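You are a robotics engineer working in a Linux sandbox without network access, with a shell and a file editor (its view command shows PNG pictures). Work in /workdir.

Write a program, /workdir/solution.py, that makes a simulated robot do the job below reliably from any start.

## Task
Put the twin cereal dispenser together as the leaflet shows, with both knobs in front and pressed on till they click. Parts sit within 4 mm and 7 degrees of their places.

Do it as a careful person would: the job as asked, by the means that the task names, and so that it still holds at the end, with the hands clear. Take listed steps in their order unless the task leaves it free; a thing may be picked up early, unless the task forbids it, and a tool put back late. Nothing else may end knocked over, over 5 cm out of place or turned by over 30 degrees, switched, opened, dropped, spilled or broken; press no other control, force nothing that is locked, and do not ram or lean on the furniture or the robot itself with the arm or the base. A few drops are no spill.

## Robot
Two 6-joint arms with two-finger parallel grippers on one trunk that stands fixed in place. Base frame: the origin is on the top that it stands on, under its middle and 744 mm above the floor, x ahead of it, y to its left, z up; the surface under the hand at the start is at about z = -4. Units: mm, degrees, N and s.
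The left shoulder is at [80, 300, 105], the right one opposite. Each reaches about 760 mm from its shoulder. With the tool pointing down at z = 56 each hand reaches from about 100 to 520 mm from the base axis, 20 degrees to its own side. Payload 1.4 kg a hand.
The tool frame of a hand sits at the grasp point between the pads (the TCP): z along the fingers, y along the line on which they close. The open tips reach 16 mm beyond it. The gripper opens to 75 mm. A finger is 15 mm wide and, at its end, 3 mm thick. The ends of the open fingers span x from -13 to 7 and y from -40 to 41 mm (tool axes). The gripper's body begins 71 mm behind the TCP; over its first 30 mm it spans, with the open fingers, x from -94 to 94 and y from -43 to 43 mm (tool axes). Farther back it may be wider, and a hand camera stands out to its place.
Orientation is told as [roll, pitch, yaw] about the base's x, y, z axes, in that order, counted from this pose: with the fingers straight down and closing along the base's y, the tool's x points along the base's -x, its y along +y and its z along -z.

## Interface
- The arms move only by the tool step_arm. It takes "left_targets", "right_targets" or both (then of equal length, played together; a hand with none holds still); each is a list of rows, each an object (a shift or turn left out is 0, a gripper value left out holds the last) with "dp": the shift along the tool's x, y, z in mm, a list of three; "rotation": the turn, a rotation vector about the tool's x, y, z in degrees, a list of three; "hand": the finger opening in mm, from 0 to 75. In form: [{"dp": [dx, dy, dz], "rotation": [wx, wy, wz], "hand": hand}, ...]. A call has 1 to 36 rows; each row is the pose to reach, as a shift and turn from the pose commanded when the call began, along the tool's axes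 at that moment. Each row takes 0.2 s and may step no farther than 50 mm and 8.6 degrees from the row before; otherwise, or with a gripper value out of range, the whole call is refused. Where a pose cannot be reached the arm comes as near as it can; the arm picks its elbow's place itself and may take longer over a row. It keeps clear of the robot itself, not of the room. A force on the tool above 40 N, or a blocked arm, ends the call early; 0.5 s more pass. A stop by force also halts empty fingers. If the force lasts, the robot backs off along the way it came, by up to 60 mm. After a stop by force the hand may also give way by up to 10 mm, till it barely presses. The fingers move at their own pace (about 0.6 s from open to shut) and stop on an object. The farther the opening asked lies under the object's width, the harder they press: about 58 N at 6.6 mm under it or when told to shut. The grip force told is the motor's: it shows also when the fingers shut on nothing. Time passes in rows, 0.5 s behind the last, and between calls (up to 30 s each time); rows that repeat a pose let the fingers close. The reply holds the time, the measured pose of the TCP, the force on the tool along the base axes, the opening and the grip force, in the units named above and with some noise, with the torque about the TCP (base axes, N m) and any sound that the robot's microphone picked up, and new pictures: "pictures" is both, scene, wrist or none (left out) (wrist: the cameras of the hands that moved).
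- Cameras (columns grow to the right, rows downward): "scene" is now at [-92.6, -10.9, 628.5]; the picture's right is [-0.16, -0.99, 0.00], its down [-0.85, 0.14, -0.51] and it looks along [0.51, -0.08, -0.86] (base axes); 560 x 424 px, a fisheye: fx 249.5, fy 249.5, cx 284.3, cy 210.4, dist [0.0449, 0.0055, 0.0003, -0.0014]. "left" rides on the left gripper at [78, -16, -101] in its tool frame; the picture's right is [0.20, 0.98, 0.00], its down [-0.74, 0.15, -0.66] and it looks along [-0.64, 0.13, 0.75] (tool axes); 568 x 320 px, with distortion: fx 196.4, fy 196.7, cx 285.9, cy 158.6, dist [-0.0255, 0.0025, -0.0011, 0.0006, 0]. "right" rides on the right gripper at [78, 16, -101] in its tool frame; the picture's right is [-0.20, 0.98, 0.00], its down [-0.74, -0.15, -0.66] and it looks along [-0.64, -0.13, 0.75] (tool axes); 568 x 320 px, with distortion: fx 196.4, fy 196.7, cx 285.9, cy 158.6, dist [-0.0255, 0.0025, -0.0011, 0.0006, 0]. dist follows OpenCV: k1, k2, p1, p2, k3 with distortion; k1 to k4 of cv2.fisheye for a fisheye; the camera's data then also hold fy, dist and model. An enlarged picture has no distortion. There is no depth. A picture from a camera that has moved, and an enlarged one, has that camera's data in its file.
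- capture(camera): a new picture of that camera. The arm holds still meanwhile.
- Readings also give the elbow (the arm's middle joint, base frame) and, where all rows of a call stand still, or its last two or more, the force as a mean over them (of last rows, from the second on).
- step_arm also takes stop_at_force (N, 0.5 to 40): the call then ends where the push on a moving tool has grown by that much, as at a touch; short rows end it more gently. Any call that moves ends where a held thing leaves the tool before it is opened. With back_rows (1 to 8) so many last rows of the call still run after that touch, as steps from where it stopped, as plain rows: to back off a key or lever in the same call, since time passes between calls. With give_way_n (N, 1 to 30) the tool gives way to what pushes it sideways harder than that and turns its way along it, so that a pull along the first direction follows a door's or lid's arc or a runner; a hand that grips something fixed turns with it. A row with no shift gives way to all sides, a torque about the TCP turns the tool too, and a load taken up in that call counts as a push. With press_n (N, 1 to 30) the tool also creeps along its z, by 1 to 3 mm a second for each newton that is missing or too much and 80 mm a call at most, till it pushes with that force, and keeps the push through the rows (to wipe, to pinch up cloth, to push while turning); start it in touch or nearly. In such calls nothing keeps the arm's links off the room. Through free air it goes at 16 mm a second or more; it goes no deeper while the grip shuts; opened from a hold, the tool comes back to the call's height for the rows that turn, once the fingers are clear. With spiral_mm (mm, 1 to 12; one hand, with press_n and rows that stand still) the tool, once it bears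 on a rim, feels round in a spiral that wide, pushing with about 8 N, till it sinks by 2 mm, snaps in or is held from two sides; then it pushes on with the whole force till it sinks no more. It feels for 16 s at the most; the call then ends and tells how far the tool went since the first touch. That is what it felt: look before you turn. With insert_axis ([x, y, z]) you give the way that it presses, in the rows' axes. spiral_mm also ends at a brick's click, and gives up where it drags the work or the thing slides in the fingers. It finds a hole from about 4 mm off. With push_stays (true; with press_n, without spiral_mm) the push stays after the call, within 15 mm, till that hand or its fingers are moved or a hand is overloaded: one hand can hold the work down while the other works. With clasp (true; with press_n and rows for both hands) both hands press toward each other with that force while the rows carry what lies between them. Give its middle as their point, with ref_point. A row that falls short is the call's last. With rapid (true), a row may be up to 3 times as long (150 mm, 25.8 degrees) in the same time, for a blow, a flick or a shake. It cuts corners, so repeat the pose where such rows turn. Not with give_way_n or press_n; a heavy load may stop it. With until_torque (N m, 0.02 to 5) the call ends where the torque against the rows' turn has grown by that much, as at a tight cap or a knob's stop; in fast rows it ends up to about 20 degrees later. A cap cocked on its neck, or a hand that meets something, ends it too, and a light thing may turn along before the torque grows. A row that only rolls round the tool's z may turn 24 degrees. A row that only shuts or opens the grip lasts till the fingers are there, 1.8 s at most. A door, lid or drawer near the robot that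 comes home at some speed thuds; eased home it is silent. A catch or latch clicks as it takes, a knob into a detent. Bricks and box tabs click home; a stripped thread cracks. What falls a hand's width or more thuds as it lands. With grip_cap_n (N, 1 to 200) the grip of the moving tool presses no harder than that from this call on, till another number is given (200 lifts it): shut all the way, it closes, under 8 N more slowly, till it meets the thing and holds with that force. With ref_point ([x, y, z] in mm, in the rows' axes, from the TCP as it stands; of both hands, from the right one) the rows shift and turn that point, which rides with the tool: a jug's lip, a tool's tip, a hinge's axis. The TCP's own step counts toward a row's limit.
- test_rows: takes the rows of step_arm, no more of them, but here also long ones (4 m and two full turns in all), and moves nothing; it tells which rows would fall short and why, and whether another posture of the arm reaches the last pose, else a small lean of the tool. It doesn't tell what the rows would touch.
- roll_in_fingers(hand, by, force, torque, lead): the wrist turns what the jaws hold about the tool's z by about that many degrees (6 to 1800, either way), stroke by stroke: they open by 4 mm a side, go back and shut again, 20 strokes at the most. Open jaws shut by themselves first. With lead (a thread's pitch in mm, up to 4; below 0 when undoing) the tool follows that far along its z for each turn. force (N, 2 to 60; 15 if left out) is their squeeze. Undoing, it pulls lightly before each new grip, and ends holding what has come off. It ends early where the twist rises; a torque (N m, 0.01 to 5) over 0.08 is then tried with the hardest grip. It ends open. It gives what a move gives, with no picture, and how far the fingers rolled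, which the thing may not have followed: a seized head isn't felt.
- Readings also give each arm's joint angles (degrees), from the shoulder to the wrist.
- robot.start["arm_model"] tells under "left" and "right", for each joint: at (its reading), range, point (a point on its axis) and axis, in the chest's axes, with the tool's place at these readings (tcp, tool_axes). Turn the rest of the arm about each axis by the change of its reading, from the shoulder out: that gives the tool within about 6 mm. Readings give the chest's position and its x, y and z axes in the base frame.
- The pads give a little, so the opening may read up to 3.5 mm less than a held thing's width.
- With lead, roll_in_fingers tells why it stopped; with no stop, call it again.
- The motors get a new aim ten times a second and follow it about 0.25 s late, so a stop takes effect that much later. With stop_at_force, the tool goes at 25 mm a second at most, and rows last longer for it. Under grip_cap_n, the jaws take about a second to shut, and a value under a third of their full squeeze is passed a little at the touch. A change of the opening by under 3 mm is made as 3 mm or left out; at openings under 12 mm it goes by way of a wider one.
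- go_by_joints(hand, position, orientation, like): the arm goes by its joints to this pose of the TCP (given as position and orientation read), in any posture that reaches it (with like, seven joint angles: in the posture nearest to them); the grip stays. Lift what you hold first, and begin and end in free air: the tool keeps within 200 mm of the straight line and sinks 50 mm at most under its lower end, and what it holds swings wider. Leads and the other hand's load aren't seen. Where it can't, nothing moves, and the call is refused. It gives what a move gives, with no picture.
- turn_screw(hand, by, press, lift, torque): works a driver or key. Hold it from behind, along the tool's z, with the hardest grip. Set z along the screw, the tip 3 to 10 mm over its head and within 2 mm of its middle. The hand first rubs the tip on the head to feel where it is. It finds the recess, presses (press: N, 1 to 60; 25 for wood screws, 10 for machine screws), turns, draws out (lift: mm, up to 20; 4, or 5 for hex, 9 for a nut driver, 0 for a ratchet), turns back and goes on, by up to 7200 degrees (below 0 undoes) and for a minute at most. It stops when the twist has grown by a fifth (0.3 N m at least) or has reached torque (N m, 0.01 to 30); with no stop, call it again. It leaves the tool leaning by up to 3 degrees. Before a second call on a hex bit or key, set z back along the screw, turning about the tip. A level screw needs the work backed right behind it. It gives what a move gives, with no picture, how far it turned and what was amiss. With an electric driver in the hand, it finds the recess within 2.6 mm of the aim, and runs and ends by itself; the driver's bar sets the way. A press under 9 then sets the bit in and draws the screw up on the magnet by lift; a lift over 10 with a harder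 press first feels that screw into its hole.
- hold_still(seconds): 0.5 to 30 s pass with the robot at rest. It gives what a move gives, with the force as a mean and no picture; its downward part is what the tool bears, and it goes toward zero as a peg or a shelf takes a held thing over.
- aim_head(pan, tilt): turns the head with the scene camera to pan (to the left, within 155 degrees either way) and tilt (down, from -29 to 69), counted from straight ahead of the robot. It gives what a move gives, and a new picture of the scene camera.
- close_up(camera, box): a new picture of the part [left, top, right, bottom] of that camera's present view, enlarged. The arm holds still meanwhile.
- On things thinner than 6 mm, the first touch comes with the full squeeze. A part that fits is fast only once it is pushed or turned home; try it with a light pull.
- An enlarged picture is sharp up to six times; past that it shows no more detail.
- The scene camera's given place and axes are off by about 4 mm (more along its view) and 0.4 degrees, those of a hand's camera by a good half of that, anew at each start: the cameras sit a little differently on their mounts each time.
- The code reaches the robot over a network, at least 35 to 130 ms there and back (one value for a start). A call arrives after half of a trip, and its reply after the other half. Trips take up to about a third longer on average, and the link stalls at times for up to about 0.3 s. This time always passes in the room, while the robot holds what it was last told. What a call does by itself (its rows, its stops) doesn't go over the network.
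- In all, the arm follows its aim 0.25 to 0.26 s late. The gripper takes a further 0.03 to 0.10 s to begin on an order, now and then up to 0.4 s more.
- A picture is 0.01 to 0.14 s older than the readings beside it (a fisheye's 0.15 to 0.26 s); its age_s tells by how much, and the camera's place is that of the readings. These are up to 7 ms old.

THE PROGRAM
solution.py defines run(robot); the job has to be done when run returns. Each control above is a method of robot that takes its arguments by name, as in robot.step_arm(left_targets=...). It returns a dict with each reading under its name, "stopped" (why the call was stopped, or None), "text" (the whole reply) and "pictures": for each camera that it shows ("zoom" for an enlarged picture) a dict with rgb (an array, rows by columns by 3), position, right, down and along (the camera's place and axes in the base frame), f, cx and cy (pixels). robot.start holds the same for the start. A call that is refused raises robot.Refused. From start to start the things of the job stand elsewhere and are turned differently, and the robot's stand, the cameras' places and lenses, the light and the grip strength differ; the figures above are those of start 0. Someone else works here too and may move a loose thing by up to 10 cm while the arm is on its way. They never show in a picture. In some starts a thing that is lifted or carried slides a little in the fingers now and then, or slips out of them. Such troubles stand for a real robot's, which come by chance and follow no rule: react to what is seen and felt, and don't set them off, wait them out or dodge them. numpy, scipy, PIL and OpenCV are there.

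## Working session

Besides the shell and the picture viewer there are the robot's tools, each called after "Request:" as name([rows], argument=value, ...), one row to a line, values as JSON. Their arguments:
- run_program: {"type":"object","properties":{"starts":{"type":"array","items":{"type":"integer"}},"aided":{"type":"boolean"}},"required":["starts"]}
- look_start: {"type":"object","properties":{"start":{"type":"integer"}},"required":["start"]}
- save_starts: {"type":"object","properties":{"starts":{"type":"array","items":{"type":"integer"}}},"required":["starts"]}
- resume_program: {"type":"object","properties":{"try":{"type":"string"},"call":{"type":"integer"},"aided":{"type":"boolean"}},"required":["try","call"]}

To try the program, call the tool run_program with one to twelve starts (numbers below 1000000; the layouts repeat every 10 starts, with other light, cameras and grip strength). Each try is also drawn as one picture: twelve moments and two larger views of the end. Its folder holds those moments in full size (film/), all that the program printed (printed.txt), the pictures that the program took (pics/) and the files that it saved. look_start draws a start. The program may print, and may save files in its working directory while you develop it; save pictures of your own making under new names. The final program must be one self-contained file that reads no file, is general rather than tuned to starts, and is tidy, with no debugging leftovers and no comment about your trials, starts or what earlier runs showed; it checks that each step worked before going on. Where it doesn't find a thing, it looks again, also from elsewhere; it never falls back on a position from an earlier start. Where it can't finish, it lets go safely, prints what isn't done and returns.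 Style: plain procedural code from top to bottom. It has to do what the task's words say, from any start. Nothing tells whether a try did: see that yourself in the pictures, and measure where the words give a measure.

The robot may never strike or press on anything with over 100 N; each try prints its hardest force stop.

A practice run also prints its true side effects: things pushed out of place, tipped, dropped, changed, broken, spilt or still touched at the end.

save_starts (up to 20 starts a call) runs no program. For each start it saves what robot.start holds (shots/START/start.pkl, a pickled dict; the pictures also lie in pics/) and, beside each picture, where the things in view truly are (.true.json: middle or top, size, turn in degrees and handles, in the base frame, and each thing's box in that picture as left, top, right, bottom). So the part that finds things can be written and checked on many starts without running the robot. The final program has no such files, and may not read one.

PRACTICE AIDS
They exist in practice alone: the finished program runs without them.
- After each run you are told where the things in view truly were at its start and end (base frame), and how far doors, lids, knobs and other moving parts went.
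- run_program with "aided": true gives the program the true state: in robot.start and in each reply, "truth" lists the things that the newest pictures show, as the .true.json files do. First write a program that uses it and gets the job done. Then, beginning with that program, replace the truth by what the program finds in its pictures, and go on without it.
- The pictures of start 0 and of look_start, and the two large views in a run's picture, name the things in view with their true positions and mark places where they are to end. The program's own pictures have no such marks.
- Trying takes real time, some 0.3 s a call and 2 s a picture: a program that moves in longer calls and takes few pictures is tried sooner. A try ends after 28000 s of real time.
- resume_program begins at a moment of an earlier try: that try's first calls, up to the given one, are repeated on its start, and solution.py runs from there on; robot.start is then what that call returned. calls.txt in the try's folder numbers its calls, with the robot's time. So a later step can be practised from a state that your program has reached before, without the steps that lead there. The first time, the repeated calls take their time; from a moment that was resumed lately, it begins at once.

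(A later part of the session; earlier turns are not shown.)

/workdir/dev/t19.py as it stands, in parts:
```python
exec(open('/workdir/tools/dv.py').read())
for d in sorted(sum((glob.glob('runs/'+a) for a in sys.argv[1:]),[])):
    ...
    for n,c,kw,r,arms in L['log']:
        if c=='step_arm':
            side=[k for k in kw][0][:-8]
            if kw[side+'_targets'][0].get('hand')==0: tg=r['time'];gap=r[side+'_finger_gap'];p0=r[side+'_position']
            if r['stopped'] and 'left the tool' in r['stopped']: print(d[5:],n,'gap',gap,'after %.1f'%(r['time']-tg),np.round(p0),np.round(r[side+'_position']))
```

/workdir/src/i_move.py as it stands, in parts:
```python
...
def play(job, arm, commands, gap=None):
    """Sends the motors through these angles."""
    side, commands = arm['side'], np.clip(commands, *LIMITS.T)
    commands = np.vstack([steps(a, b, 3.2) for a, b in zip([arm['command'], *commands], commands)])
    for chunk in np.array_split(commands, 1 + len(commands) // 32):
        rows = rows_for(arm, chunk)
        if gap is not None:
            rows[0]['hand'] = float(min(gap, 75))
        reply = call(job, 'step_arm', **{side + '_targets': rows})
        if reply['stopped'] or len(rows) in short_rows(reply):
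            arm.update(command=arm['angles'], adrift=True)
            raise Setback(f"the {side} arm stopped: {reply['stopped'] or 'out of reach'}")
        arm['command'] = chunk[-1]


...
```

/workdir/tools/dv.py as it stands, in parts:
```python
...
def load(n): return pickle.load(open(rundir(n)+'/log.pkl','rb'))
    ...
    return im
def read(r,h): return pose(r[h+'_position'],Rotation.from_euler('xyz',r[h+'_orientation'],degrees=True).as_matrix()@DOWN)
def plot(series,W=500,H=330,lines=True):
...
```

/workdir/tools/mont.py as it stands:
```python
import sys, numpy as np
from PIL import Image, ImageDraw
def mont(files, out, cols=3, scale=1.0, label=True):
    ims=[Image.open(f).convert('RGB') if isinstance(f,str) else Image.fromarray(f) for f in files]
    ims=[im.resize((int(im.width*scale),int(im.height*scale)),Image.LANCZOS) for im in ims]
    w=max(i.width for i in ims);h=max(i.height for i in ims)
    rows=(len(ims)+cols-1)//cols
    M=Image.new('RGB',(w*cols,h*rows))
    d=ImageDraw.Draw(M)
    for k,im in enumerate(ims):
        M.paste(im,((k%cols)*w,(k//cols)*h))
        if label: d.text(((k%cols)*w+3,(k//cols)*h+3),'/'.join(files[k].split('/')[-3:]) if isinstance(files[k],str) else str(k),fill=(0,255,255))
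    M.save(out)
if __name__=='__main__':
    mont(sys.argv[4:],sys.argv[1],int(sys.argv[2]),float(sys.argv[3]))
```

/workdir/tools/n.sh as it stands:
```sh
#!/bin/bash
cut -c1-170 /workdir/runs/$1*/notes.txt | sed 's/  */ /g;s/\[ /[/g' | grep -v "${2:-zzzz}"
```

```bash
cd /workdir && tools/n.sh 021_start110 'glide\|camfit\|line_up\|gap\|CHECK\|watching\|short\|down\|press' | awk '$1>2700' | grep -v 'best_fit [^k]\|knob 0.[012]\|knob 0.3[0-4]\|True\|REPLY\|130\.\]\| 29\.\]' | cut -c1-100 | head -20; for s in 129 121 135; do tools/n.sh 021_start$s 'best_fit\|camfit' | grep -B3 SETB | cut -c1-130; done; cat > /tmp/a.py <<'E'
exec(open('/workdir/tools/dv.py').read())
for s in (129,121,135,102,112,118):
    L=load((21,s))
    for n,c,kw,r,arms in L['log']:
        if c=='step_arm' and 'out of reach' in r['text']:
            t=r['text']; i=t.index('can: ')
            side=[k for k in kw][0][:-8]
            print(s,n,side,len(kw[side+'_targets']),np.round(r[side+'_position']).astype(int),np.round(r[side+'_joint angles']).astype(int),t[i+5:].split('\n')[0])
E
python3 /tmp/a.py
```

```text
2703 1590s best_fit knob 0.60 [305. 493. 17.] -24 [0. 0. 1.]
2717 1590s plan knob left 11.80 45.00 [305. 493.] [321. 21. 141.]
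2730 1658s SETBACK the left arm stopped: stopped in row 30 (left hand): the held thing left the tool
2776 1769s best_fit knob 0.40 [427. 682. 17.] 114 [0. 0. 1.]
2777 1769s best_fit knob 0.50 [424. 691. 17.] -35 [0. 0. 1.]
2782 1769s best_fit knob 0.49 [424. 691. 17.] -35 [0. 0. 1.]
2784 1769s best_fit knob 0.50 [424. 691. 17.] -35 [-0. -0. 1.]
3932 1792s SETBACK a knob lies so that no hand can take it
3948 2020s best_fit knob 0.45 [414. 677. 17.] 144 [0. 0. 1.]
4081 2020s plan knob right 3.60 42.50 [343. -32.] [231. 15. 17.]
4085 2091s measure knob False 0.17 d [0. 0. 0. 0. 0. 0.]
4087 2095s SETBACK a knob is not where it was
4094 2103s best_fit knob 0.43 [414. 677. 17.] 144 [0. 0. 1.]
4254 2103s plan knob left 2.43 30.00 [414. 677.] [161. 149. 17.]
4258 2178s measure knob False 0.20 d [0. 0. 0. 0. 0. 0.]
4260 2182s SETBACK a knob is not where it was
4285 2237s best_fit knob 0.35 [37. 56. 17.] -151 [0. 0. 1.]
5196 2263s SETBACK a knob lies so that no hand can take it
5197 2452s SETBACK final a knob could not be seated
5197 2452s real 3296 cpu 891
385 507s glide 1 [1.1 -0.25 -1.5 ] sag [0.13 -0.52 -0.16 -0.14 0.12 -0.02]
386 507s measure knob True 0.53 d [-1.1 0.3 0. 0. 0. 1.5] l[0.2 1.4 0.3 -0.2 0. -0.1]
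390 515s gap 55.40 55.50
391 516s SETBACK the left arm stopped: out of reach
--
473 644s plan knob right 12.67 45.00 [273. -185.] [348. 122. 141.]
477 653s measure knob True 0.49 d [-1.3 -0.2 0. 0. 0. 0.8] r[-4.7 -2.4 0.6 -0.3 -1. 0.4]
481 662s gap 55.40 54.90
482 663s SETBACK the right arm stopped: out of reach
465 588s glide 1 [-1.21 2.14 -0.61] sag [-0.05 -0.57 -0.12 0.01 0.13 -0.19]
466 588s measure knob True 0.53 d [-0.9 -0.2 0. 0. 0. -0.3] l[-0.1 -0.2 -0.3 0.1 -0.1 -0. ]
471 602s gap 55.40 55.30
472 603s SETBACK the left arm stopped: out of reach
462 604s glide 1 [-0.87 0.31 0.14] sag [-0.04 -0.42 -0.02 -0.26 -0.01 -0.09]
463 604s measure knob True 0.46 d [-1.1 0.3 0. 0. 0. -0.5] r[0.1 1.2 0.3 -0.2 -0. -0.2]
470 620s gap 55.40 55.40
471 620s SETBACK the right arm stopped: out of reach
--
807 1072s plan lid left 13.34 45.00 [360. 470.] [379. 159. 292.]
809 1080s measure lid False 0.10 d [0. 0. 0. 0. 0. 0.]
810 1081s gap 42.60 42.60
811 1083s SETBACK a lid is not where it was
129 387 left 11 [ 166  526   48] [-78 -30   0 152  19  63 -33] row 3 (row 3: the arm would meet the robot's body; short by 3.0 mm and 1.0 degrees)
129 388 left 13 [ 163  518   52] [-78 -32   0 151  23  63 -32] row 10 (row 10: the arm would meet the robot's body; short by 3.0 mm and 0.0 degrees)
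129 389 left 13 [ 164  514   52] [-77 -32   0 151  24  64 -32] row 13 (row 13: the arm would meet the robot's body; short by 6.0 mm and 0.0 degrees)
129 391 left 7 [ 164  514   52] [-77 -32   0 151  24  64 -32] row 1 (row 1: the arm would meet the robot's body; short by 7.0 mm and 1.0 degrees)
129 393 left 27 [ 164  514   52] [-77 -32   0 151  24  64 -32] row 1 (row 1: the arm would meet the robot's body; short by 5.0 mm and 1.0 degrees)
129 478 right 8 [ 246 -190   55] [ 33 -46   0 157  25  97  12] row 6 (row 6: the arm would meet the robot's body; short by 4.0 mm and 0.0 degrees)
129 479 right 11 [ 243 -194   53] [ 33 -47   0 157  26  97  12] row 10 (row 10: the arm would meet the robot's body; short by 4.0 mm and 0.0 degrees)
129 480 right 11 [ 242 -194   51] [ 33 -47   0 157  27  97  12] row 11 (row 11: the arm would meet the robot's body; short by 4.0 mm and 0.0 degrees)
129 482 right 7 [ 242 -194   51] [ 33 -47   0 157  27  97  12] row 1 (row 1: the arm would meet the robot's body; short by 4.0 mm and 1.0 degrees)
129 484 right 17 [ 242 -194   51] [ 33 -47   0 157  27  97  12] row 1 (row 1: the arm would meet the robot's body; short by 6.0 mm and 0.0 degrees)
121 468 left 15 [ 130  431   28] [-91 -25   0 149  60  50 -87] row 14 (row 14: the arm would meet the robot's body; short by 4.0 mm and 0.0 degrees)
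121 470 left 14 [ 131  428   29] [-91 -26   0 149  60  50 -87] row 14 (row 14: the arm would meet the robot's body; short by 5.0 mm and 0.0 degrees)
121 472 left 7 [ 132  428   29] [-91 -26   0 149  60  50 -87] row 1 (row 1: the arm would meet the robot's body; short by 4.0 mm and 1.0 degrees)
121 474 left 30 [ 136  430   25] [-90 -25   0 150  58  49 -85] row 2 (row 2: the arm would meet the robot's body; short by 5.0 mm and 0.0 degrees)
121 475 left 29 [ 203  389  243] [-89 -44   0 120  86  21 -59] row 24 (row 24: joint 4 at its end (1 is at the shoulder); short by 8.0 mm and 2.0 degrees)
135 464 right 10 [ 257 -249   45] [ 16 -27   0 144  39  93   3] row 3 (row 3: the arm would meet the robot's body; short by 4.0 mm and 1.0 degrees)
135 465 right 12 [ 252 -249   59] [ 17 -28   0 141  44  94   4] row 6 (row 6: the arm would meet the robot's body; short by 5.0 mm and 0.0 degrees)
135 466 right 12 [ 248 -250   63] [ 17 -28   0 140  46  94   4] row 11 (row 11: the arm would meet the robot's body; short by 6.0 mm and 0.0 degrees)
135 467 right 12 [ 244 -251   67] [ 17 -29   0 139  48  93   4] row 11 (row 11: the arm would meet the robot's body; short by 6.0 mm and 0.0 degrees)
135 468 right 12 [ 241 -254   72] [ 16 -29   0 138  50  93   3] row 10 (row 10: the arm would meet the robot's body; short by 5.0 mm and 0.0 degrees)
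135 469 right 12 [ 238 -252   72] [ 17 -29   0 138  51  94   4] row 12 (row 12: the arm would meet the robot's body; short by 5.0 mm and 0.0 degrees)
135 471 right 8 [ 238 -252   72] [ 17 -29   0 138  51  94   4] row 1 (row 1: the arm would meet the robot's body; short by 10.0 mm and 1.0 degrees)
135 473 right 21 [ 238 -252   72] [ 17 -29   0 138  51  94   4] row 1 (row 1: the arm would meet the robot's body; short by 8.0 mm and 1.0 degrees)
```

```bash
cd /workdir && wc -l src/*.py && cat src/a_geom.py src/b_shapes.py src/c_parts.py
```

```text
   64 src/a_geom.py
   72 src/b_shapes.py
   66 src/c_parts.py
  184 src/d_fit.py
   98 src/e_arm.py
  133 src/f_robot.py
  193 src/g_find.py
  223 src/h_plan.py
  156 src/i_move.py
  393 src/j_job.py
 1582 total
"""Assembles the twin cereal dispenser: chutes, wheels, knobs, hoppers, lids.

Units are mm, degrees and N. A pose is a 4 x 4 matrix. Every part has x pointing
from the dispenser's front to its back and z up.
"""
import itertools
import re

import cv2
import numpy as np
from scipy.spatial import ConvexHull
from scipy.spatial.transform import Rotation

# ---------------------------------------------------------------- geometry

DOWN = np.diag([-1.0, 1.0, -1.0])
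norm = np.linalg.norm


def rot(vector):
    return cv2.Rodrigues(np.radians(np.asarray(vector, float)))[0]


def rotvec(matrix):
    return Rotation.from_matrix(matrix[:3, :3]).as_rotvec(degrees=True)


def pose(position=(0, 0, 0), turn=(0, 0, 0)):
    result = np.eye(4)
    result[:3, :3] = turn if np.ndim(turn) == 2 else rot(turn)
    result[:3, 3] = position
    return result


def inv(T):
    return pose(-T[:3, :3].T @ T[:3, 3], T[:3, :3].T)


def apply(T, points):
    return np.asarray(points, float) @ T[:3, :3].T + T[:3, 3]


def offset(A, B):
    """Shift and turn that lead from A to B, in A's axes."""
    D = inv(A) @ B
    return np.r_[D[:3, 3], rotvec(D)]


def moved(T, change):
    return T @ pose(change[:3], change[3:])


def tool_pose(position, heading=0.0, lean=0.0):
    """Fingers down, then leaned to point towards the heading."""
    return pose(position, rot([0, 0, heading]) @ rot([0, -lean, 0]) @ DOWN)


def bearing(vector):
    return np.degrees(np.arctan2(vector[1], vector[0]))


def wrapped(angle, period=360.0):
    return (angle + period / 2) % period - period / 2


# ---------------------------------------------------------------- shapes

def box(xs, ys, zs):
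    return np.array(list(itertools.product(xs, ys, zs)), float)


def ring(radius, level, count=24):
    """A circle about z."""
    a = np.arange(count) * 2 * np.pi / count
    return np.c_[radius * np.cos(a), radius * np.sin(a), np.full(count, level)]


def rounded_square(half, corner, level):
    arc = ring(corner, level, 16)[:5] + [half - corner, half - corner, 0]
    return np.vstack(around(arc, 4))


def around(points, count, axis=(0, 0, 1)):
    return [points @ rot(np.multiply(axis, 360 * k / count)).T for k in range(count)]


def along_x(*rings):
    return np.vstack(rings)[:, [2, 0, 1]]


def depth_in(solids, points):
    """How deep the points lie in a union of convex solids; below zero outside."""
    return np.max([-(points @ s[:, :3].T + s[:, 3]).max(-1) for s in solids], axis=0)


def surface_points(bodies, spacing):
    """Points spread over the faces of convex bodies."""
    points = []
    for corners in bodies:
        for triangle in corners[ConvexHull(corners).simplices]:
            n = int(np.ceil(1.5 * norm(triangle - np.roll(triangle, 1, 0), axis=1).max() / spacing))
            points += [np.array([i, j, n - i - j]) @ triangle / n for i in range(n + 1) for j in range(n + 1 - i)]
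    points = np.vstack(list(bodies) + points)
    return points[np.unique((points / spacing).round(), axis=0, return_index=True)[1]]


def edge_samples(a, b, n1, n2, spacing):
    """Rows of point, tangent and the two faces' normals along an edge."""
    length = norm(b - a)
    count = max(1, round(length / spacing)) if length > 1.5 else 0
    return [np.r_[a + (k + 0.5) / count * (b - a), (b - a) / length, n1, n2] for k in range(count)]


def make_shape(bodies, spacing, clear=(), loops=()):
    """Convex bodies as planes, with samples along the edges of their union and along loops."""
    solids, samples = [], []
    for corners in bodies:
        hull = ConvexHull(corners)
        solids.append(np.unique(hull.equations.round(5), axis=0))
        for (face, k), other in np.ndenumerate(hull.neighbors):
            n1, n2 = hull.equations[[face, other], :3]
            if other > face and n1 @ n2 < 0.9995:
                samples += edge_samples(*corners[np.delete(hull.simplices[face], k)], n1, n2, spacing)
    point, tangent, n1, n2 = np.split(np.array(samples), 4, axis=1)
    circle = ring(0.25, 0, 24) @ rot([0, 0, 7])
    probes = point + circle[:, :1, None] * n1 + circle[:, 1:2, None] * np.cross(tangent, n1)
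    filled = (depth_in(solids, probes) > 0).sum(0)
    shared = np.sum([depth_in([s], point) > -0.05 for s in solids], axis=0) > 1
    samples = list(itertools.compress(samples, ~shared | (filled < 11)))
    for loop in loops:
        for a, b in zip(loop, np.roll(loop, 1, 0)):
            samples += edge_samples(a, b, (0, 0, 1), (0, 0, -1), spacing)
    point, tangent, n1, n2 = np.split(np.array(samples), 4, axis=1)
    return {'point': point, 'tangent': tangent, 'n1': n1, 'n2': n2, 'solids': solids, 'bodies': bodies,
            'spacing': spacing, 'corners': np.vstack(bodies), 'surface': surface_points(bodies, 4 + 2 * spacing),
            'opaque': [k for k in range(len(bodies)) if k not in clear]}

# ---------------------------------------------------------------- the parts

ROUND = ('wheel', 'knob')
SHELVES = (12.0, 113.0)
HOLES = ((-8.0, 64.5), (-8.0, -64.5))


def stand_bodies():
    (x, y), half, plate = HOLES[0], 24.4, (106, 113)
    bars = [box((x - half, x + half), ys, plate) for ys in ((-126, -y - half), (half - y, y - half), (y + half, 126))]
    return bars + [box((-50.6, x - half), (-126, 126), plate), box((x + half, 75), (-126, 126), plate),
                   box((63, 75), (-124.3, 124.3), (12, 106)), box((-80, 80), (-135, 135), (0, 12))]


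def chute_bodies():
    outline = ((5.7, 18.5), (25.9, 18.5), (25.9, 62), (9, 62), (5.7, 55))
    cheek = np.array([[x, y, z] for x in (25.6, 29) for y, z in outline])
    half = [box((-29, 29), (25.9, 29), (18.5, 62)), box((25.6, 29), (-5.7, 5.7), (18.5, 40.2)), cheek, cheek * [1, -1, 1]]
    return [body for one in half for body in around(one, 2)] + around(box((-22.9, 20), (20, 22.9), (0, 18.5)), 4)


def wheel_bodies():
    shaft = along_x(ring(3.6, -51.3), ring(5.05, -49.8), ring(5.05, 32.65))
    return around(box((-23.3, 23.3), (3, 22.8), (-1.4, 1.4)), 6, (1, 0, 0)) + [shaft]


def knob_bodies():
    angles = np.radians([-30, -10, 0, 10, 30])
    lobe = [[x, r * np.cos(a), r * np.sin(a)] for x, radius in ((-12, 17.2), (-10, 19.2), (12, 19.2))
            for a, r in zip(angles, radius - 1.85 * (1 - np.cos(6 * angles)))]
    return around(np.array(lobe + [[-12, -4, 0], [12, -4, 0]]), 6, (1, 0, 0))


def hopper_shape():
    """Clear walls, through which the throat and the coloured band at the top show."""
    funnel = np.vstack([rounded_square(55.3, 5.4, 149.8), rounded_square(55, 5.3, 49.6), rounded_square(32.4, 2, 12.3)])
    collar = np.vstack([rounded_square(32.4, 2, 0), rounded_square(32.4, 2, 12.3)])
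    band = around(box((53, 54), (-50, 50), (141.5, 149.3)), 4)
    return make_shape([funnel, collar] + band, 4, (0, 1), [rounded_square(55.3, 5.4, 140.9), rounded_square(25.9, 5.4, 8.6)])


def lid_bodies():
    return [np.vstack([rounded_square(56, 6.8, 7), rounded_square(56, 6.8, 10), rounded_square(54, 4.8, 12)]),
            np.vstack([rounded_square(50, 4, 0), rounded_square(50, 4, 7)]),
            np.vstack([ring(12.8, 12), ring(12.8, 31), ring(10.8, 33)])]


def resting_poses(kind, tilts):
    """The part upright and tilted in these ways, on the table and with its middle over the origin."""
    surfaces = [(SHAPES[kind]['surface'] @ rot(tilt).T, tilt) for tilt in [(0, 0, 0)] + tilts]
    return [pose([*-surface.mean(0)[:2], -surface[:, 2].min()], tilt) for surface, tilt in surfaces]


def turns(count, axis):
    return np.array([pose(turn=np.multiply(axis, 360 * k / count)) for k in range(count)])


SHAPES = {'stand': make_shape(stand_bodies(), 6), 'chute': make_shape(chute_bodies(), 3),
          'wheel': make_shape(wheel_bodies(), 3), 'hopper': hopper_shape(), 'lid': make_shape(lid_bodies(), 4),
          'knob': make_shape(knob_bodies(), 2, (), [along_x(ring(5.6, 12, 16))] * 2)}
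TUMBLES = {'chute': [(0, 90, 0), (90, 0, 0), (180, 0, 0)], 'knob': [(0, 90, 0), (0, -90, 0)],
           'hopper': [(0, 90, 0), (180, 0, 0)], 'lid': [(180, 0, 0)]}
RESTS = {kind: resting_poses(kind, TUMBLES.get(kind, [])) for kind in SHAPES}
SYMMETRIES = {'stand': turns(1, (0, 0, 1)), 'chute': turns(2, (0, 0, 1)), 'wheel': turns(6, (1, 0, 0)),
              'knob': turns(6, (1, 0, 0)), 'hopper': turns(4, (0, 0, 1)), 'lid': turns(4, (0, 0, 1))}
```

```bash
cd /workdir && cat src/d_fit.py src/e_arm.py src/f_robot.py
```

```text
# ---------------------------------------------------------------- fitting shapes to pictures

def make_frame(T, parent=None, shape=None):
    return {'T': T, 'parent': parent, 'shape': shape}


def lineage(frame):
    return [] if frame is None else [frame] + lineage(frame['parent'])


def where(frame):
    return np.eye(4) if frame is None else where(frame['parent']) @ frame['T']


def attach(frame, parent):
    frame.update(T=inv(where(parent)) @ where(frame), parent=parent)


def told_pose(picture):
    axes = np.c_[picture['right'], picture['down'], picture['along']]
    return pose(picture['position'], Rotation.from_matrix(axes).as_matrix())


def make_view(picture, camera):
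    """A picture with its camera's frame and its slopes of brightness and colour."""
    rgb = cv2.GaussianBlur(np.asarray(picture['rgb'], np.float32), (0, 0), 0.9)
    mixed = rgb @ np.float32([[0.33, 0.7, 0.35], [0.34, -0.7, 0.35], [0.33, 0, -0.7]])
    level = 8 * (cv2.GaussianBlur(mixed[..., 0], (0, 0), 6)[..., None] + 25)
    slopes = [cv2.Sobel(mixed, cv2.CV_32F, *order) / level for order in ((1, 0), (0, 1))]
    return dict(picture, camera=camera, smooth=rgb, slopes=slopes, size=np.array(rgb.shape[1::-1]))


def project(view, points):
    """Pixels of points given in the world."""
    p = apply(inv(where(view['camera'])), points)
    xy = p[..., :2] / np.maximum(p[..., 2:], 1.0)
    r = np.maximum(norm(xy, axis=-1, keepdims=True), 1e-9)
    if view.get('model') == 'fisheye':
        a = np.arctan(r)
        xy = xy * a * np.polyval(list(view['dist'])[::-1] + [1], a * a) / r
    elif 'dist' in view:
        k1, k2, p1, p2, k3 = view['dist']
        r2, skew = np.minimum(r * r, 5), np.array([p2, p1])
        xy = xy * (np.polyval([k3, k2, k1, 1], r2) + 2 * (np.clip(xy, -3, 3) @ skew)[..., None]) + r2 * skew
    return xy * [view['f'], view.get('fy', view['f'])] + [view['cx'], view['cy']]


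def in_picture(view, pixels, border=3):
    return ((pixels > border) & (pixels < view['size'] - 1 - border)).all(-1)


def hidden(frame, points, eye, grown):
    """Which points the frame's shape, grown by so much, hides from the eye."""
    back = inv(where(frame))
    points, eye = apply(back, points), apply(back, eye)
    result = np.zeros(len(points), bool)
    for solid in (frame['shape']['solids'][k] for k in frame['shape']['opaque']):
        start = points @ solid[:, :3].T + solid[:, 3] - grown
        rate = (eye - points) @ solid[:, :3].T + 1e-9
        enters = np.where(rate < 0, -start / rate, 0).max(1, initial=0)
        leaves = np.where(rate > 0, -start / rate, 1).min(1, initial=1)
        result |= enters < leaves
    return result


def visible_edges(view, frame, blockers=()):
    """Edge samples in view: world points, pixels, outward normals, and which form an outline."""
    shape, T = frame['shape'], where(frame)
    eye = where(view['camera'])[:3, 3]
    sight = apply(inv(T), eye) - shape['point']
    front1, front2 = (shape['n1'] * sight).sum(1) > 0, (shape['n2'] * sight).sum(1) > 0
    sharp = (shape['n1'] * shape['n2']).sum(1) < 0.82
    chosen = np.flatnonzero((front1 != front2) | (front1 & sharp))
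    points = apply(T, shape['point'][chosen])
    pixels = project(view, points)
    run = project(view, points + 0.1 * shape['tangent'][chosen] @ T[:3, :3].T) - pixels
    length = norm(run, axis=1) + 1e-9
    normals = run[:, ::-1] * [1, -1] / length[:, None]
    outward = project(view, points + 0.1 * (shape['n1'] + shape['n2'])[chosen] @ T[:3, :3].T) - pixels
    normals *= np.where((outward * normals).sum(1) < 0, -1, 1)[:, None]
    keep = in_picture(view, pixels) & (length > 0.03 * view['f'] / norm(points - eye, axis=1))
    keep &= ~hidden(frame, points, eye, -0.2)
    for other in blockers:
        if other is not frame:
            keep[keep] = ~hidden(other, points[keep], eye, other['shape'].get('grown', -0.2))
    return points[keep], pixels[keep], normals[keep], (front1 != front2)[chosen][keep]


def sample(image, pixels):
    pixels = pixels.astype(np.float32)
    return cv2.remap(image, pixels[..., 0], pixels[..., 1], cv2.INTER_LINEAR)


def edges_nearby(view, pixels, normals, reach, count=5):
    """Offsets and strengths of the clearest edges that cross each normal."""
    steps = np.arange(-reach, reach + 1)
    line = pixels[:, None] + steps[:, None] * normals[:, None]
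    tangents = normals[:, ::-1] * [1, -1]
    gx, gy = (np.mean([sample(slope, line + s * tangents[:, None]) for s in (-2, 0, 2)], axis=0)
              for slope in view['slopes'])
    nx, ny = normals.T[..., None, None]
    across, lengthwise = norm(gx * nx + gy * ny, axis=2), norm(gx * ny - gy * nx, axis=2)
    before, here, after = across[:, :-2], across[:, 1:-1], across[:, 2:]
    bend = np.maximum(2 * here - before - after, 1e-9)
    power = np.clip(np.minimum(here - 1.5 * lengthwise[:, 1:-1], 4 * bend), 0, None)
    power = power * ((here > before) & (here >= after))
    best = np.argsort(-power, axis=1)[:, :count]
    power = np.take_along_axis(power, best, 1)
    places = np.take_along_axis(steps[1:-1] + np.clip((after - before) / (2 * bend), -1, 1), best, 1)
    return places, 0.7 * power ** 2 / (power ** 2 + 0.012 ** 2) + 0.3 * power / (power + 0.06)


def pixel_rates(view, frame, points, pixels, free):
    """How the pixels move with each free coordinate, per unit of its spread."""
    per_mm = np.stack([(project(view, points + 0.01 * axis) - pixels) * 100 for axis in np.eye(3)], axis=2)
    columns = []
    for loose, spread in free:
        sign = sum(f is loose for f in lineage(frame)) - sum(f is loose for f in lineage(view['camera']))
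        T = where(loose)
        shifts = np.broadcast_to(T[:3, :3], (len(points), 3, 3))
        turns = np.radians(np.cross(T[:3, :3].T, (points - T[:3, 3])[:, None])).transpose(0, 2, 1)
        columns.append(sign * per_mm @ np.concatenate([shifts, turns], axis=2) @ spread)
    return np.concatenate(columns, axis=2)


def precision(view, points):
    """How many pixels an edge at each point may be off, through the picture and through the shape."""
    return np.hypot(0.5, 0.3 * view['f'] / apply(inv(where(view['camera'])), points)[:, 2:])


def gather_edges(views, frames, free, blockers, width):
    """For all samples: rates, offsets and strengths of edges nearby, in units of their precision."""
    rows = []
    for view, (index, frame) in itertools.product(views, enumerate(frames)):
        points, pixels, normals, outline = visible_edges(view, frame, blockers)
        if len(points) < 4:
            continue
        rates = np.einsum('na,nak->nk', normals, pixel_rates(view, frame, points, pixels, free))
        unit = precision(view, points)
        reach = np.percentile(width * norm(rates, axis=1) + 4 * unit[:, 0], 80)
        places, strength = edges_nearby(view, pixels, normals, int(np.clip(reach, 5, 70)))
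        weight = np.where(outline, 1.0, 0.6) * frame['shape']['spacing'] / 12
        rows.append((rates / unit, places / unit, strength, weight, np.full(len(points), index)))
    return [np.concatenate(column) for column in zip(*rows)]


def settle_on_edges(edges, here, guesses, blur):
    """Draws each guess to the edges near it, ever more sharply; gives the best one."""
    rates, places, strength, weight, _ = edges
    for sigma in np.r_[np.geomspace(max(blur, 1.2), 1.2, 9), 1.2, 1.2]:
        shift = (guesses - here) @ rates.T
        match = strength * np.exp(-0.5 * ((places - shift[..., None]) / sigma) ** 2)
        share = match ** 2 / (0.03 + (match ** 2).sum(2, keepdims=True)) * (weight[:, None] * 1.2 / sigma)
        stiffness = (rates.T * share.sum(2)[:, None]) @ rates
        pull = (share * places).sum(2) @ rates + stiffness @ here
        stiffness += np.eye(len(here))
        guesses = np.linalg.solve(stiffness, pull[..., None])[..., 0]
    best = np.argmax(3 * match.max(2) @ weight - 0.5 * (guesses ** 2).sum(1))
    return guesses[best], match[best].max(1), stiffness[best]


def fit(views, frames, free, blockers=(), tries=40):
    """Moves the free frames, each within its spread, till the shapes' edges lie on the pictures'.

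    Gives the share of each shape's visible edges that were found, and each free frame's covariance.
    """
    free = [(frame, np.diag(spread) if np.ndim(spread) == 1 else spread) for frame, spread in free]
    origins = [frame['T'] for frame, _ in free]
    here = np.zeros(6 * len(free))
    for width, count in ((2.5, tries), (0.6, tries // 3), (0.0, 0)) if tries else ((0.0, 0),):
        edges = gather_edges(views, frames, free, blockers, width)
        if not edges:
            return np.zeros(len(frames)), [spread @ spread.T for _, spread in free]
        guesses = here + 0.4 * width * np.random.default_rng(count).normal(size=(count + 1, len(here)))
        guesses[0] = here
        blur = 0.2 * width * np.median(norm(edges[0], axis=1))
        here, match, stiffness = settle_on_edges(edges, here, guesses, blur)
        for (frame, spread), origin, change in zip(free, origins, here.reshape(-1, 6)):
            frame['T'] = moved(origin, spread @ change)
    weight, index = edges[3:]
    found = np.bincount(index, weight * match, len(frames)) / (np.bincount(index, weight, len(frames)) + 0.5)
    left = np.linalg.inv(stiffness).reshape(len(free), 6, len(free), 6)
    return found, [spread @ left[k, :, k] @ spread.T for k, (_, spread) in enumerate(free)]

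# ---------------------------------------------------------------- the arms

BASE = {'left': np.array([60.0, 300.0, 105.0]), 'right': np.array([60.0, -300.0, 105.0])}
OTHER = {'left': 'right', 'right': 'left'}
JOINT_AXES = (2, 1, 1, 1, 0, 2)
LINKS = np.array([[20, 0, 0], [0, 0, 264], [-60, 0, 245], [0, 0, 74], [0, 0, 0], [44, 0, 166.4]])
LIMITS = np.array([[-140, 140], [-88, 118], [14, 175], [-88, 88], [-88, 88], [-118, 118]], float)
MASSES = np.triu(np.ones((6, 7))) * [0, 0, 1.2, 1.0, 0, 0.5, 0.5]


def link_poses(side, angles):
    """Poses of the six links, each at its joint, and of the tool; angles may be a batch."""
    angles = np.radians(angles)
    T, poses = pose(BASE[side]), []
    for k, axis in enumerate(JOINT_AXES):
        i, j = (axis + 1) % 3, (axis + 2) % 3
        turn = np.tile(np.eye(4), angles.shape[:-1] + (1, 1))
        turn[..., i, i] = turn[..., j, j] = np.cos(angles[..., k])
        turn[..., j, i], turn[..., i, j] = np.sin(angles[..., k]), -np.sin(angles[..., k])
        poses.append(T @ turn)
        T = poses[-1] @ pose(LINKS[k])
    return np.stack(poses + [T], axis=-3)


def forward(side, angles):
    return link_poses(side, angles)[..., 6, :, :]


def joint_axes(links):
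    return np.stack([links[..., k, :3, axis] for k, axis in enumerate(JOINT_AXES)], axis=-2)


def joints_for(side, T):
    """Joint angles for a tool pose or a batch of them; beyond reach the elbow leaves its range."""
    R = T[..., :3, :3]
    wrist = T[..., :3, 3] - R @ LINKS[5] - BASE[side]
    heading = np.arctan2(wrist[..., 1], wrist[..., 0])
    c, s = np.cos(heading)[..., None], np.sin(heading)[..., None]
    ahead, aside = c * R[..., 0, :] + s * R[..., 1, :], c * R[..., 1, :] - s * R[..., 0, :]
    pitch = np.arctan2(ahead[..., 2], R[..., 2, 2]) % (2 * np.pi)
    out = norm(wrist[..., :2], axis=-1) - LINKS[0, 0] - LINKS[3, 2] * np.sin(pitch)
    up = wrist[..., 2] - LINKS[3, 2] * np.cos(pitch)
    upper, fore = norm(LINKS[1]), norm(LINKS[2])
    bend = np.arccos(np.clip((out ** 2 + up ** 2 - upper ** 2 - fore ** 2) / (2 * upper * fore), -1, 1))
    shoulder = np.arctan2(out, up) - np.arctan2(fore * np.sin(bend), upper + fore * np.cos(bend))
    elbow = bend - np.arctan2(LINKS[2, 0], LINKS[2, 2])
    return np.degrees(np.stack([heading, shoulder, elbow, pitch - shoulder - elbow,
                                -np.arcsin(np.clip(aside[..., 2], -1, 1)),
                                np.arctan2(aside[..., 0], aside[..., 1])], axis=-1))


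def joint_room(angles):
    """Degrees left to the nearest joint limit; a straight elbow and a wrist over the base count as limits."""
    room = np.minimum(angles - LIMITS[:, 0], LIMITS[:, 1] - angles).min(-1)
    pitches = np.radians(np.cumsum(angles[..., 1:4], axis=-1))
    wrist_ahead = LINKS[0, 0] + np.sin(pitches) @ LINKS[1:4, 2] + np.cos(pitches) @ LINKS[1:4, 0]
    return np.min([room, (angles[..., 2] - 20) / 2, (wrist_ahead - 50) / 3], axis=0)


def true_pose(side, errors, angles):
    """The tool's pose for motor angles, given errors of base, joint zeros, joint flex and tool."""
    links = link_poses(side, angles)
    origins = links[..., :3, 3]
    levers = MASSES @ origins - MASSES.sum(1)[:, None] * origins[..., :6, :]
    moments = np.cross(levers, joint_axes(links))[..., 2] / [1, 1000, 600, 150, 80, 30]
    return pose(errors[:3]) @ moved(forward(side, angles + errors[3:9] + errors[9:15] * moments), errors[15:])


def motor_angles(arm, postures, rounds=5):
    """What the motors read when the arm truly has these postures."""
    angles = postures
    for _ in range(rounds):
        angles = angles + postures - joints_for(arm['side'], true_pose(arm['side'], arm['errors'], angles))
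    return angles


def finger_shape(sign):
    levels = [box(xs, ys, (z,)) for xs, ys, z in (
        ((-6.1, 5.4), (0, 2.8), 14.5), ((-26.8, 6.8), (0, 6.45), -12.6), ((-53, 6.8), (2.1, 18.7), -42),
        ((-94, 8), (3, 29), -60), ((-94, 8), (3, 29), -73))]
    bodies = [np.vstack(part) * [1, sign, 1] for part in (levels[:2], levels[1:3], levels[2:])]
    return dict(make_shape(bodies, 2), grown=1.0)


def palm_shape(side):
    camera = box((-11, 11), (-13, 13), (-11, 11)) @ rot([0, 40, 0]) + [88, -18 if side == 'left' else 18, -108]
    bodies = [np.vstack([camera, [-15, 0, -120]]), box((-95, 10), (-49, 49), (-96, -72)),
              box((-95, -74), (-17, 17), (-121, -96)), np.vstack([ring(32, -96, 8), ring(32, -205, 8)]) - [44, 0, 0]]
    return dict(make_shape(bodies, 6, clear=(0,)), grown=3.0)


def link_shapes():
    motor = np.vstack([ring(34, -36, 12), ring(34, 36, 12)])[:, [0, 2, 1]]
    bodies = [[np.vstack([ring(38, -105, 12), ring(38, -30, 12)]), motor + LINKS[0]], [np.vstack([motor, motor + LINKS[1]])],
              [box((-90, 33), (-40, 40), (-33, 33)), box((-90, -30), (-35, 35), (0, 275))],
              [box((-32, 32), (-35, 35), (-30, 60)), box((-110, -20), (-33, 33), (40, 110))]]
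    return [dict(make_shape(link, 10), grown=8.0) for link in bodies]

# ---------------------------------------------------------------- readings and pictures

ERROR_SPREAD = np.r_[15, 15, 15, 1.2, 1.2, 1.8, 3, 2, 3, [1.0] * 6, 1.5, 1.5, 1.5, 0.3, 0.3, 0.3]
ERROR_DRIFT = np.r_[0.7, 0.7, 0.7, [0.25] * 6, [0.0] * 6, 0.3, 0.3, 0.3, 0.05, 0.05, 0.05]
TIP_ERROR = 7.0
SEEN = 0.3


class Setback(Exception):
    """A step did not work out."""


def make_arm(side):
    hand = make_frame(np.eye(4), None, palm_shape(side))
    return {'side': side, 'hand': hand, 'fingers': [make_frame(np.eye(4), hand, finger_shape(s)) for s in (1, -1)],
            'links': [make_frame(np.eye(4), None, shape) for shape in link_shapes()],
            'errors': np.zeros(len(ERROR_SPREAD)), 'doubt': np.diag(ERROR_SPREAD ** 2), 'looked_at': np.zeros(6),
            'sag': np.zeros(6), 'adrift': True, 'load': None}


def make_thing(kind, T, parent=None):
    return dict(make_frame(T, parent, SHAPES[kind]), kind=kind)


def make_job(robot):
    trunk = [box((-100, 45), (-45, 45), (0, 700))] + [box((18, 100), (y - 108, y + 108), (0, 5)) for _, y, _ in BASE.values()]
    job = {'robot': robot, 'arms': {side: make_arm(side) for side in BASE}, 'stand': make_thing('stand', np.eye(4)), 'things': [],
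           'fixtures': [make_frame(np.eye(4), None, make_shape([body], 50)) for body in trunk],
           'cameras': {}, 'heard': '', 'tried': [], 'doubtful': [], 'dropped': [], 'dice': np.random.default_rng(1)}
    take_readings(job, robot.start)
    for name, picture in robot.start['pictures'].items():
        camera = make_frame(told_pose(picture))
        if name in BASE:
            attach(camera, job['arms'][name]['hand'])
        job['cameras'][name] = make_view(picture, camera)
    for arm in job['arms'].values():
        spread = hand_spread(arm)
        learn_errors(arm, np.linalg.inv(np.linalg.inv(spread @ spread.T) + np.diag([1, 1, 1, 0, 0, 0]) / TIP_ERROR ** 2))
        arm['command'] = arm['angles']
    return job


def place_arm(arm):
    arm['hand']['T'] = true_pose(arm['side'], arm['errors'], arm['angles'])
    arm['posture'] = joints_for(arm['side'], arm['hand']['T'])
    for finger, sign in zip(arm['fingers'], (1, -1)):
        finger['T'] = pose([0, sign * arm['gap'] / 2, 0])
    for link, T in zip(arm['links'], link_poses(arm['side'], arm['posture'])):
        link['T'] = T


def take_readings(job, reply):
    for side, arm in job['arms'].items():
        if side + '_position' in reply:
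            turn = Rotation.from_euler('xyz', reply[side + '_orientation'], degrees=True).as_matrix() @ DOWN
            arm.update(angles=joints_for(side, pose(reply[side + '_position'], turn)),
                       gap=reply[side + '_finger_gap'], force=np.array(reply[side + '_wrist_force']))
            place_arm(arm)


def call(job, control, **arguments):
    reply = getattr(job['robot'], control)(**arguments)
    take_readings(job, reply)
    job['heard'] += str(reply.get('heard', ''))
    return reply


def limbs(arm):
    return arm['links'] + [arm['hand']] + arm['fingers']


def everything(job):
    return job['things'] + [frame for arm in job['arms'].values() for frame in limbs(arm)]


def middle(frame):
    return apply(where(frame), frame['shape']['surface'].mean(0))


def extent(frame, margin):
    """Corners of a box round a frame's shape, in the world."""
    corners = frame['shape']['corners']
    return apply(where(frame), box(*zip(corners.min(0) - margin, corners.max(0) + margin)))


def take_view(job, name, points=None):
    """A new picture of a camera, enlarged round the points where these are given and in view."""
    wide = job['cameras'][name]
    if points is not None:
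        pixels = np.clip(project(wide, points), 0, wide['size'])
        if np.ptp(pixels, axis=0).min() > 12 and np.ptp(pixels, axis=0).max() < 280:
            reply = call(job, 'close_up', camera=name, box=np.r_[pixels.min(0), pixels.max(0)].tolist())
            return make_view(reply['pictures']['zoom'], wide['camera'])
    return make_view(call(job, 'capture', camera=name)['pictures'][name], wide['camera'])


def hand_spread(arm):
    """How far the hand may be from where the arm's errors, as known so far, put it."""
    way = min(1.0, 0.03 + norm(arm['angles'] - arm['looked_at']) / 25)
    arm.update(doubt=arm['doubt'] + way * np.diag(ERROR_DRIFT ** 2), looked_at=arm['angles'])
    nudged = [true_pose(arm['side'], errors, arm['angles']) for errors in arm['errors'] + 0.01 * np.eye(len(ERROR_SPREAD))]
    arm['rates'] = np.array([offset(arm['hand']['T'], T) * 100 for T in nudged]).T
    return np.linalg.cholesky(arm['rates'] @ arm['doubt'] @ arm['rates'].T)


def learn_errors(arm, covariance):
    """A Kalman step that takes the hand's pose as seen over into the arm's errors."""
    expected = arm['rates'] @ arm['doubt'] @ arm['rates'].T
    gain = arm['doubt'] @ arm['rates'].T @ np.linalg.inv(expected)
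    for _ in range(3):
        arm['errors'] += gain @ offset(true_pose(arm['side'], arm['errors'], arm['angles']), arm['hand']['T'])
    arm['doubt'] -= gain @ (expected - covariance) @ gain.T


def measure(job, views, subjects, tries=90, enough=SEEN):
    """Fits the subjects, each (thing, spread), and the hands that took the views.

    Tells whether the first subject was seen; if it was not, nothing is changed.
    """
    arms = [arm for arm in job['arms'].values() if any(view['camera']['parent'] is arm['hand'] for view in views)]
    free = [(arm['hand'], hand_spread(arm)) for arm in arms] + subjects
    before = [frame['T'] for frame, _ in free]
    things = [subjects[0][0]] + [thing for thing in job['things'] if thing is not subjects[0][0]]
    found, covariances = fit(views, things, free, everything(job), tries)
    if found[0] < enough:
        for (frame, _), T in zip(free, before):
            frame['T'] = T
        return False
    for arm, covariance in zip(arms, covariances):
        learn_errors(arm, covariance)
        place_arm(arm)
    return True
```

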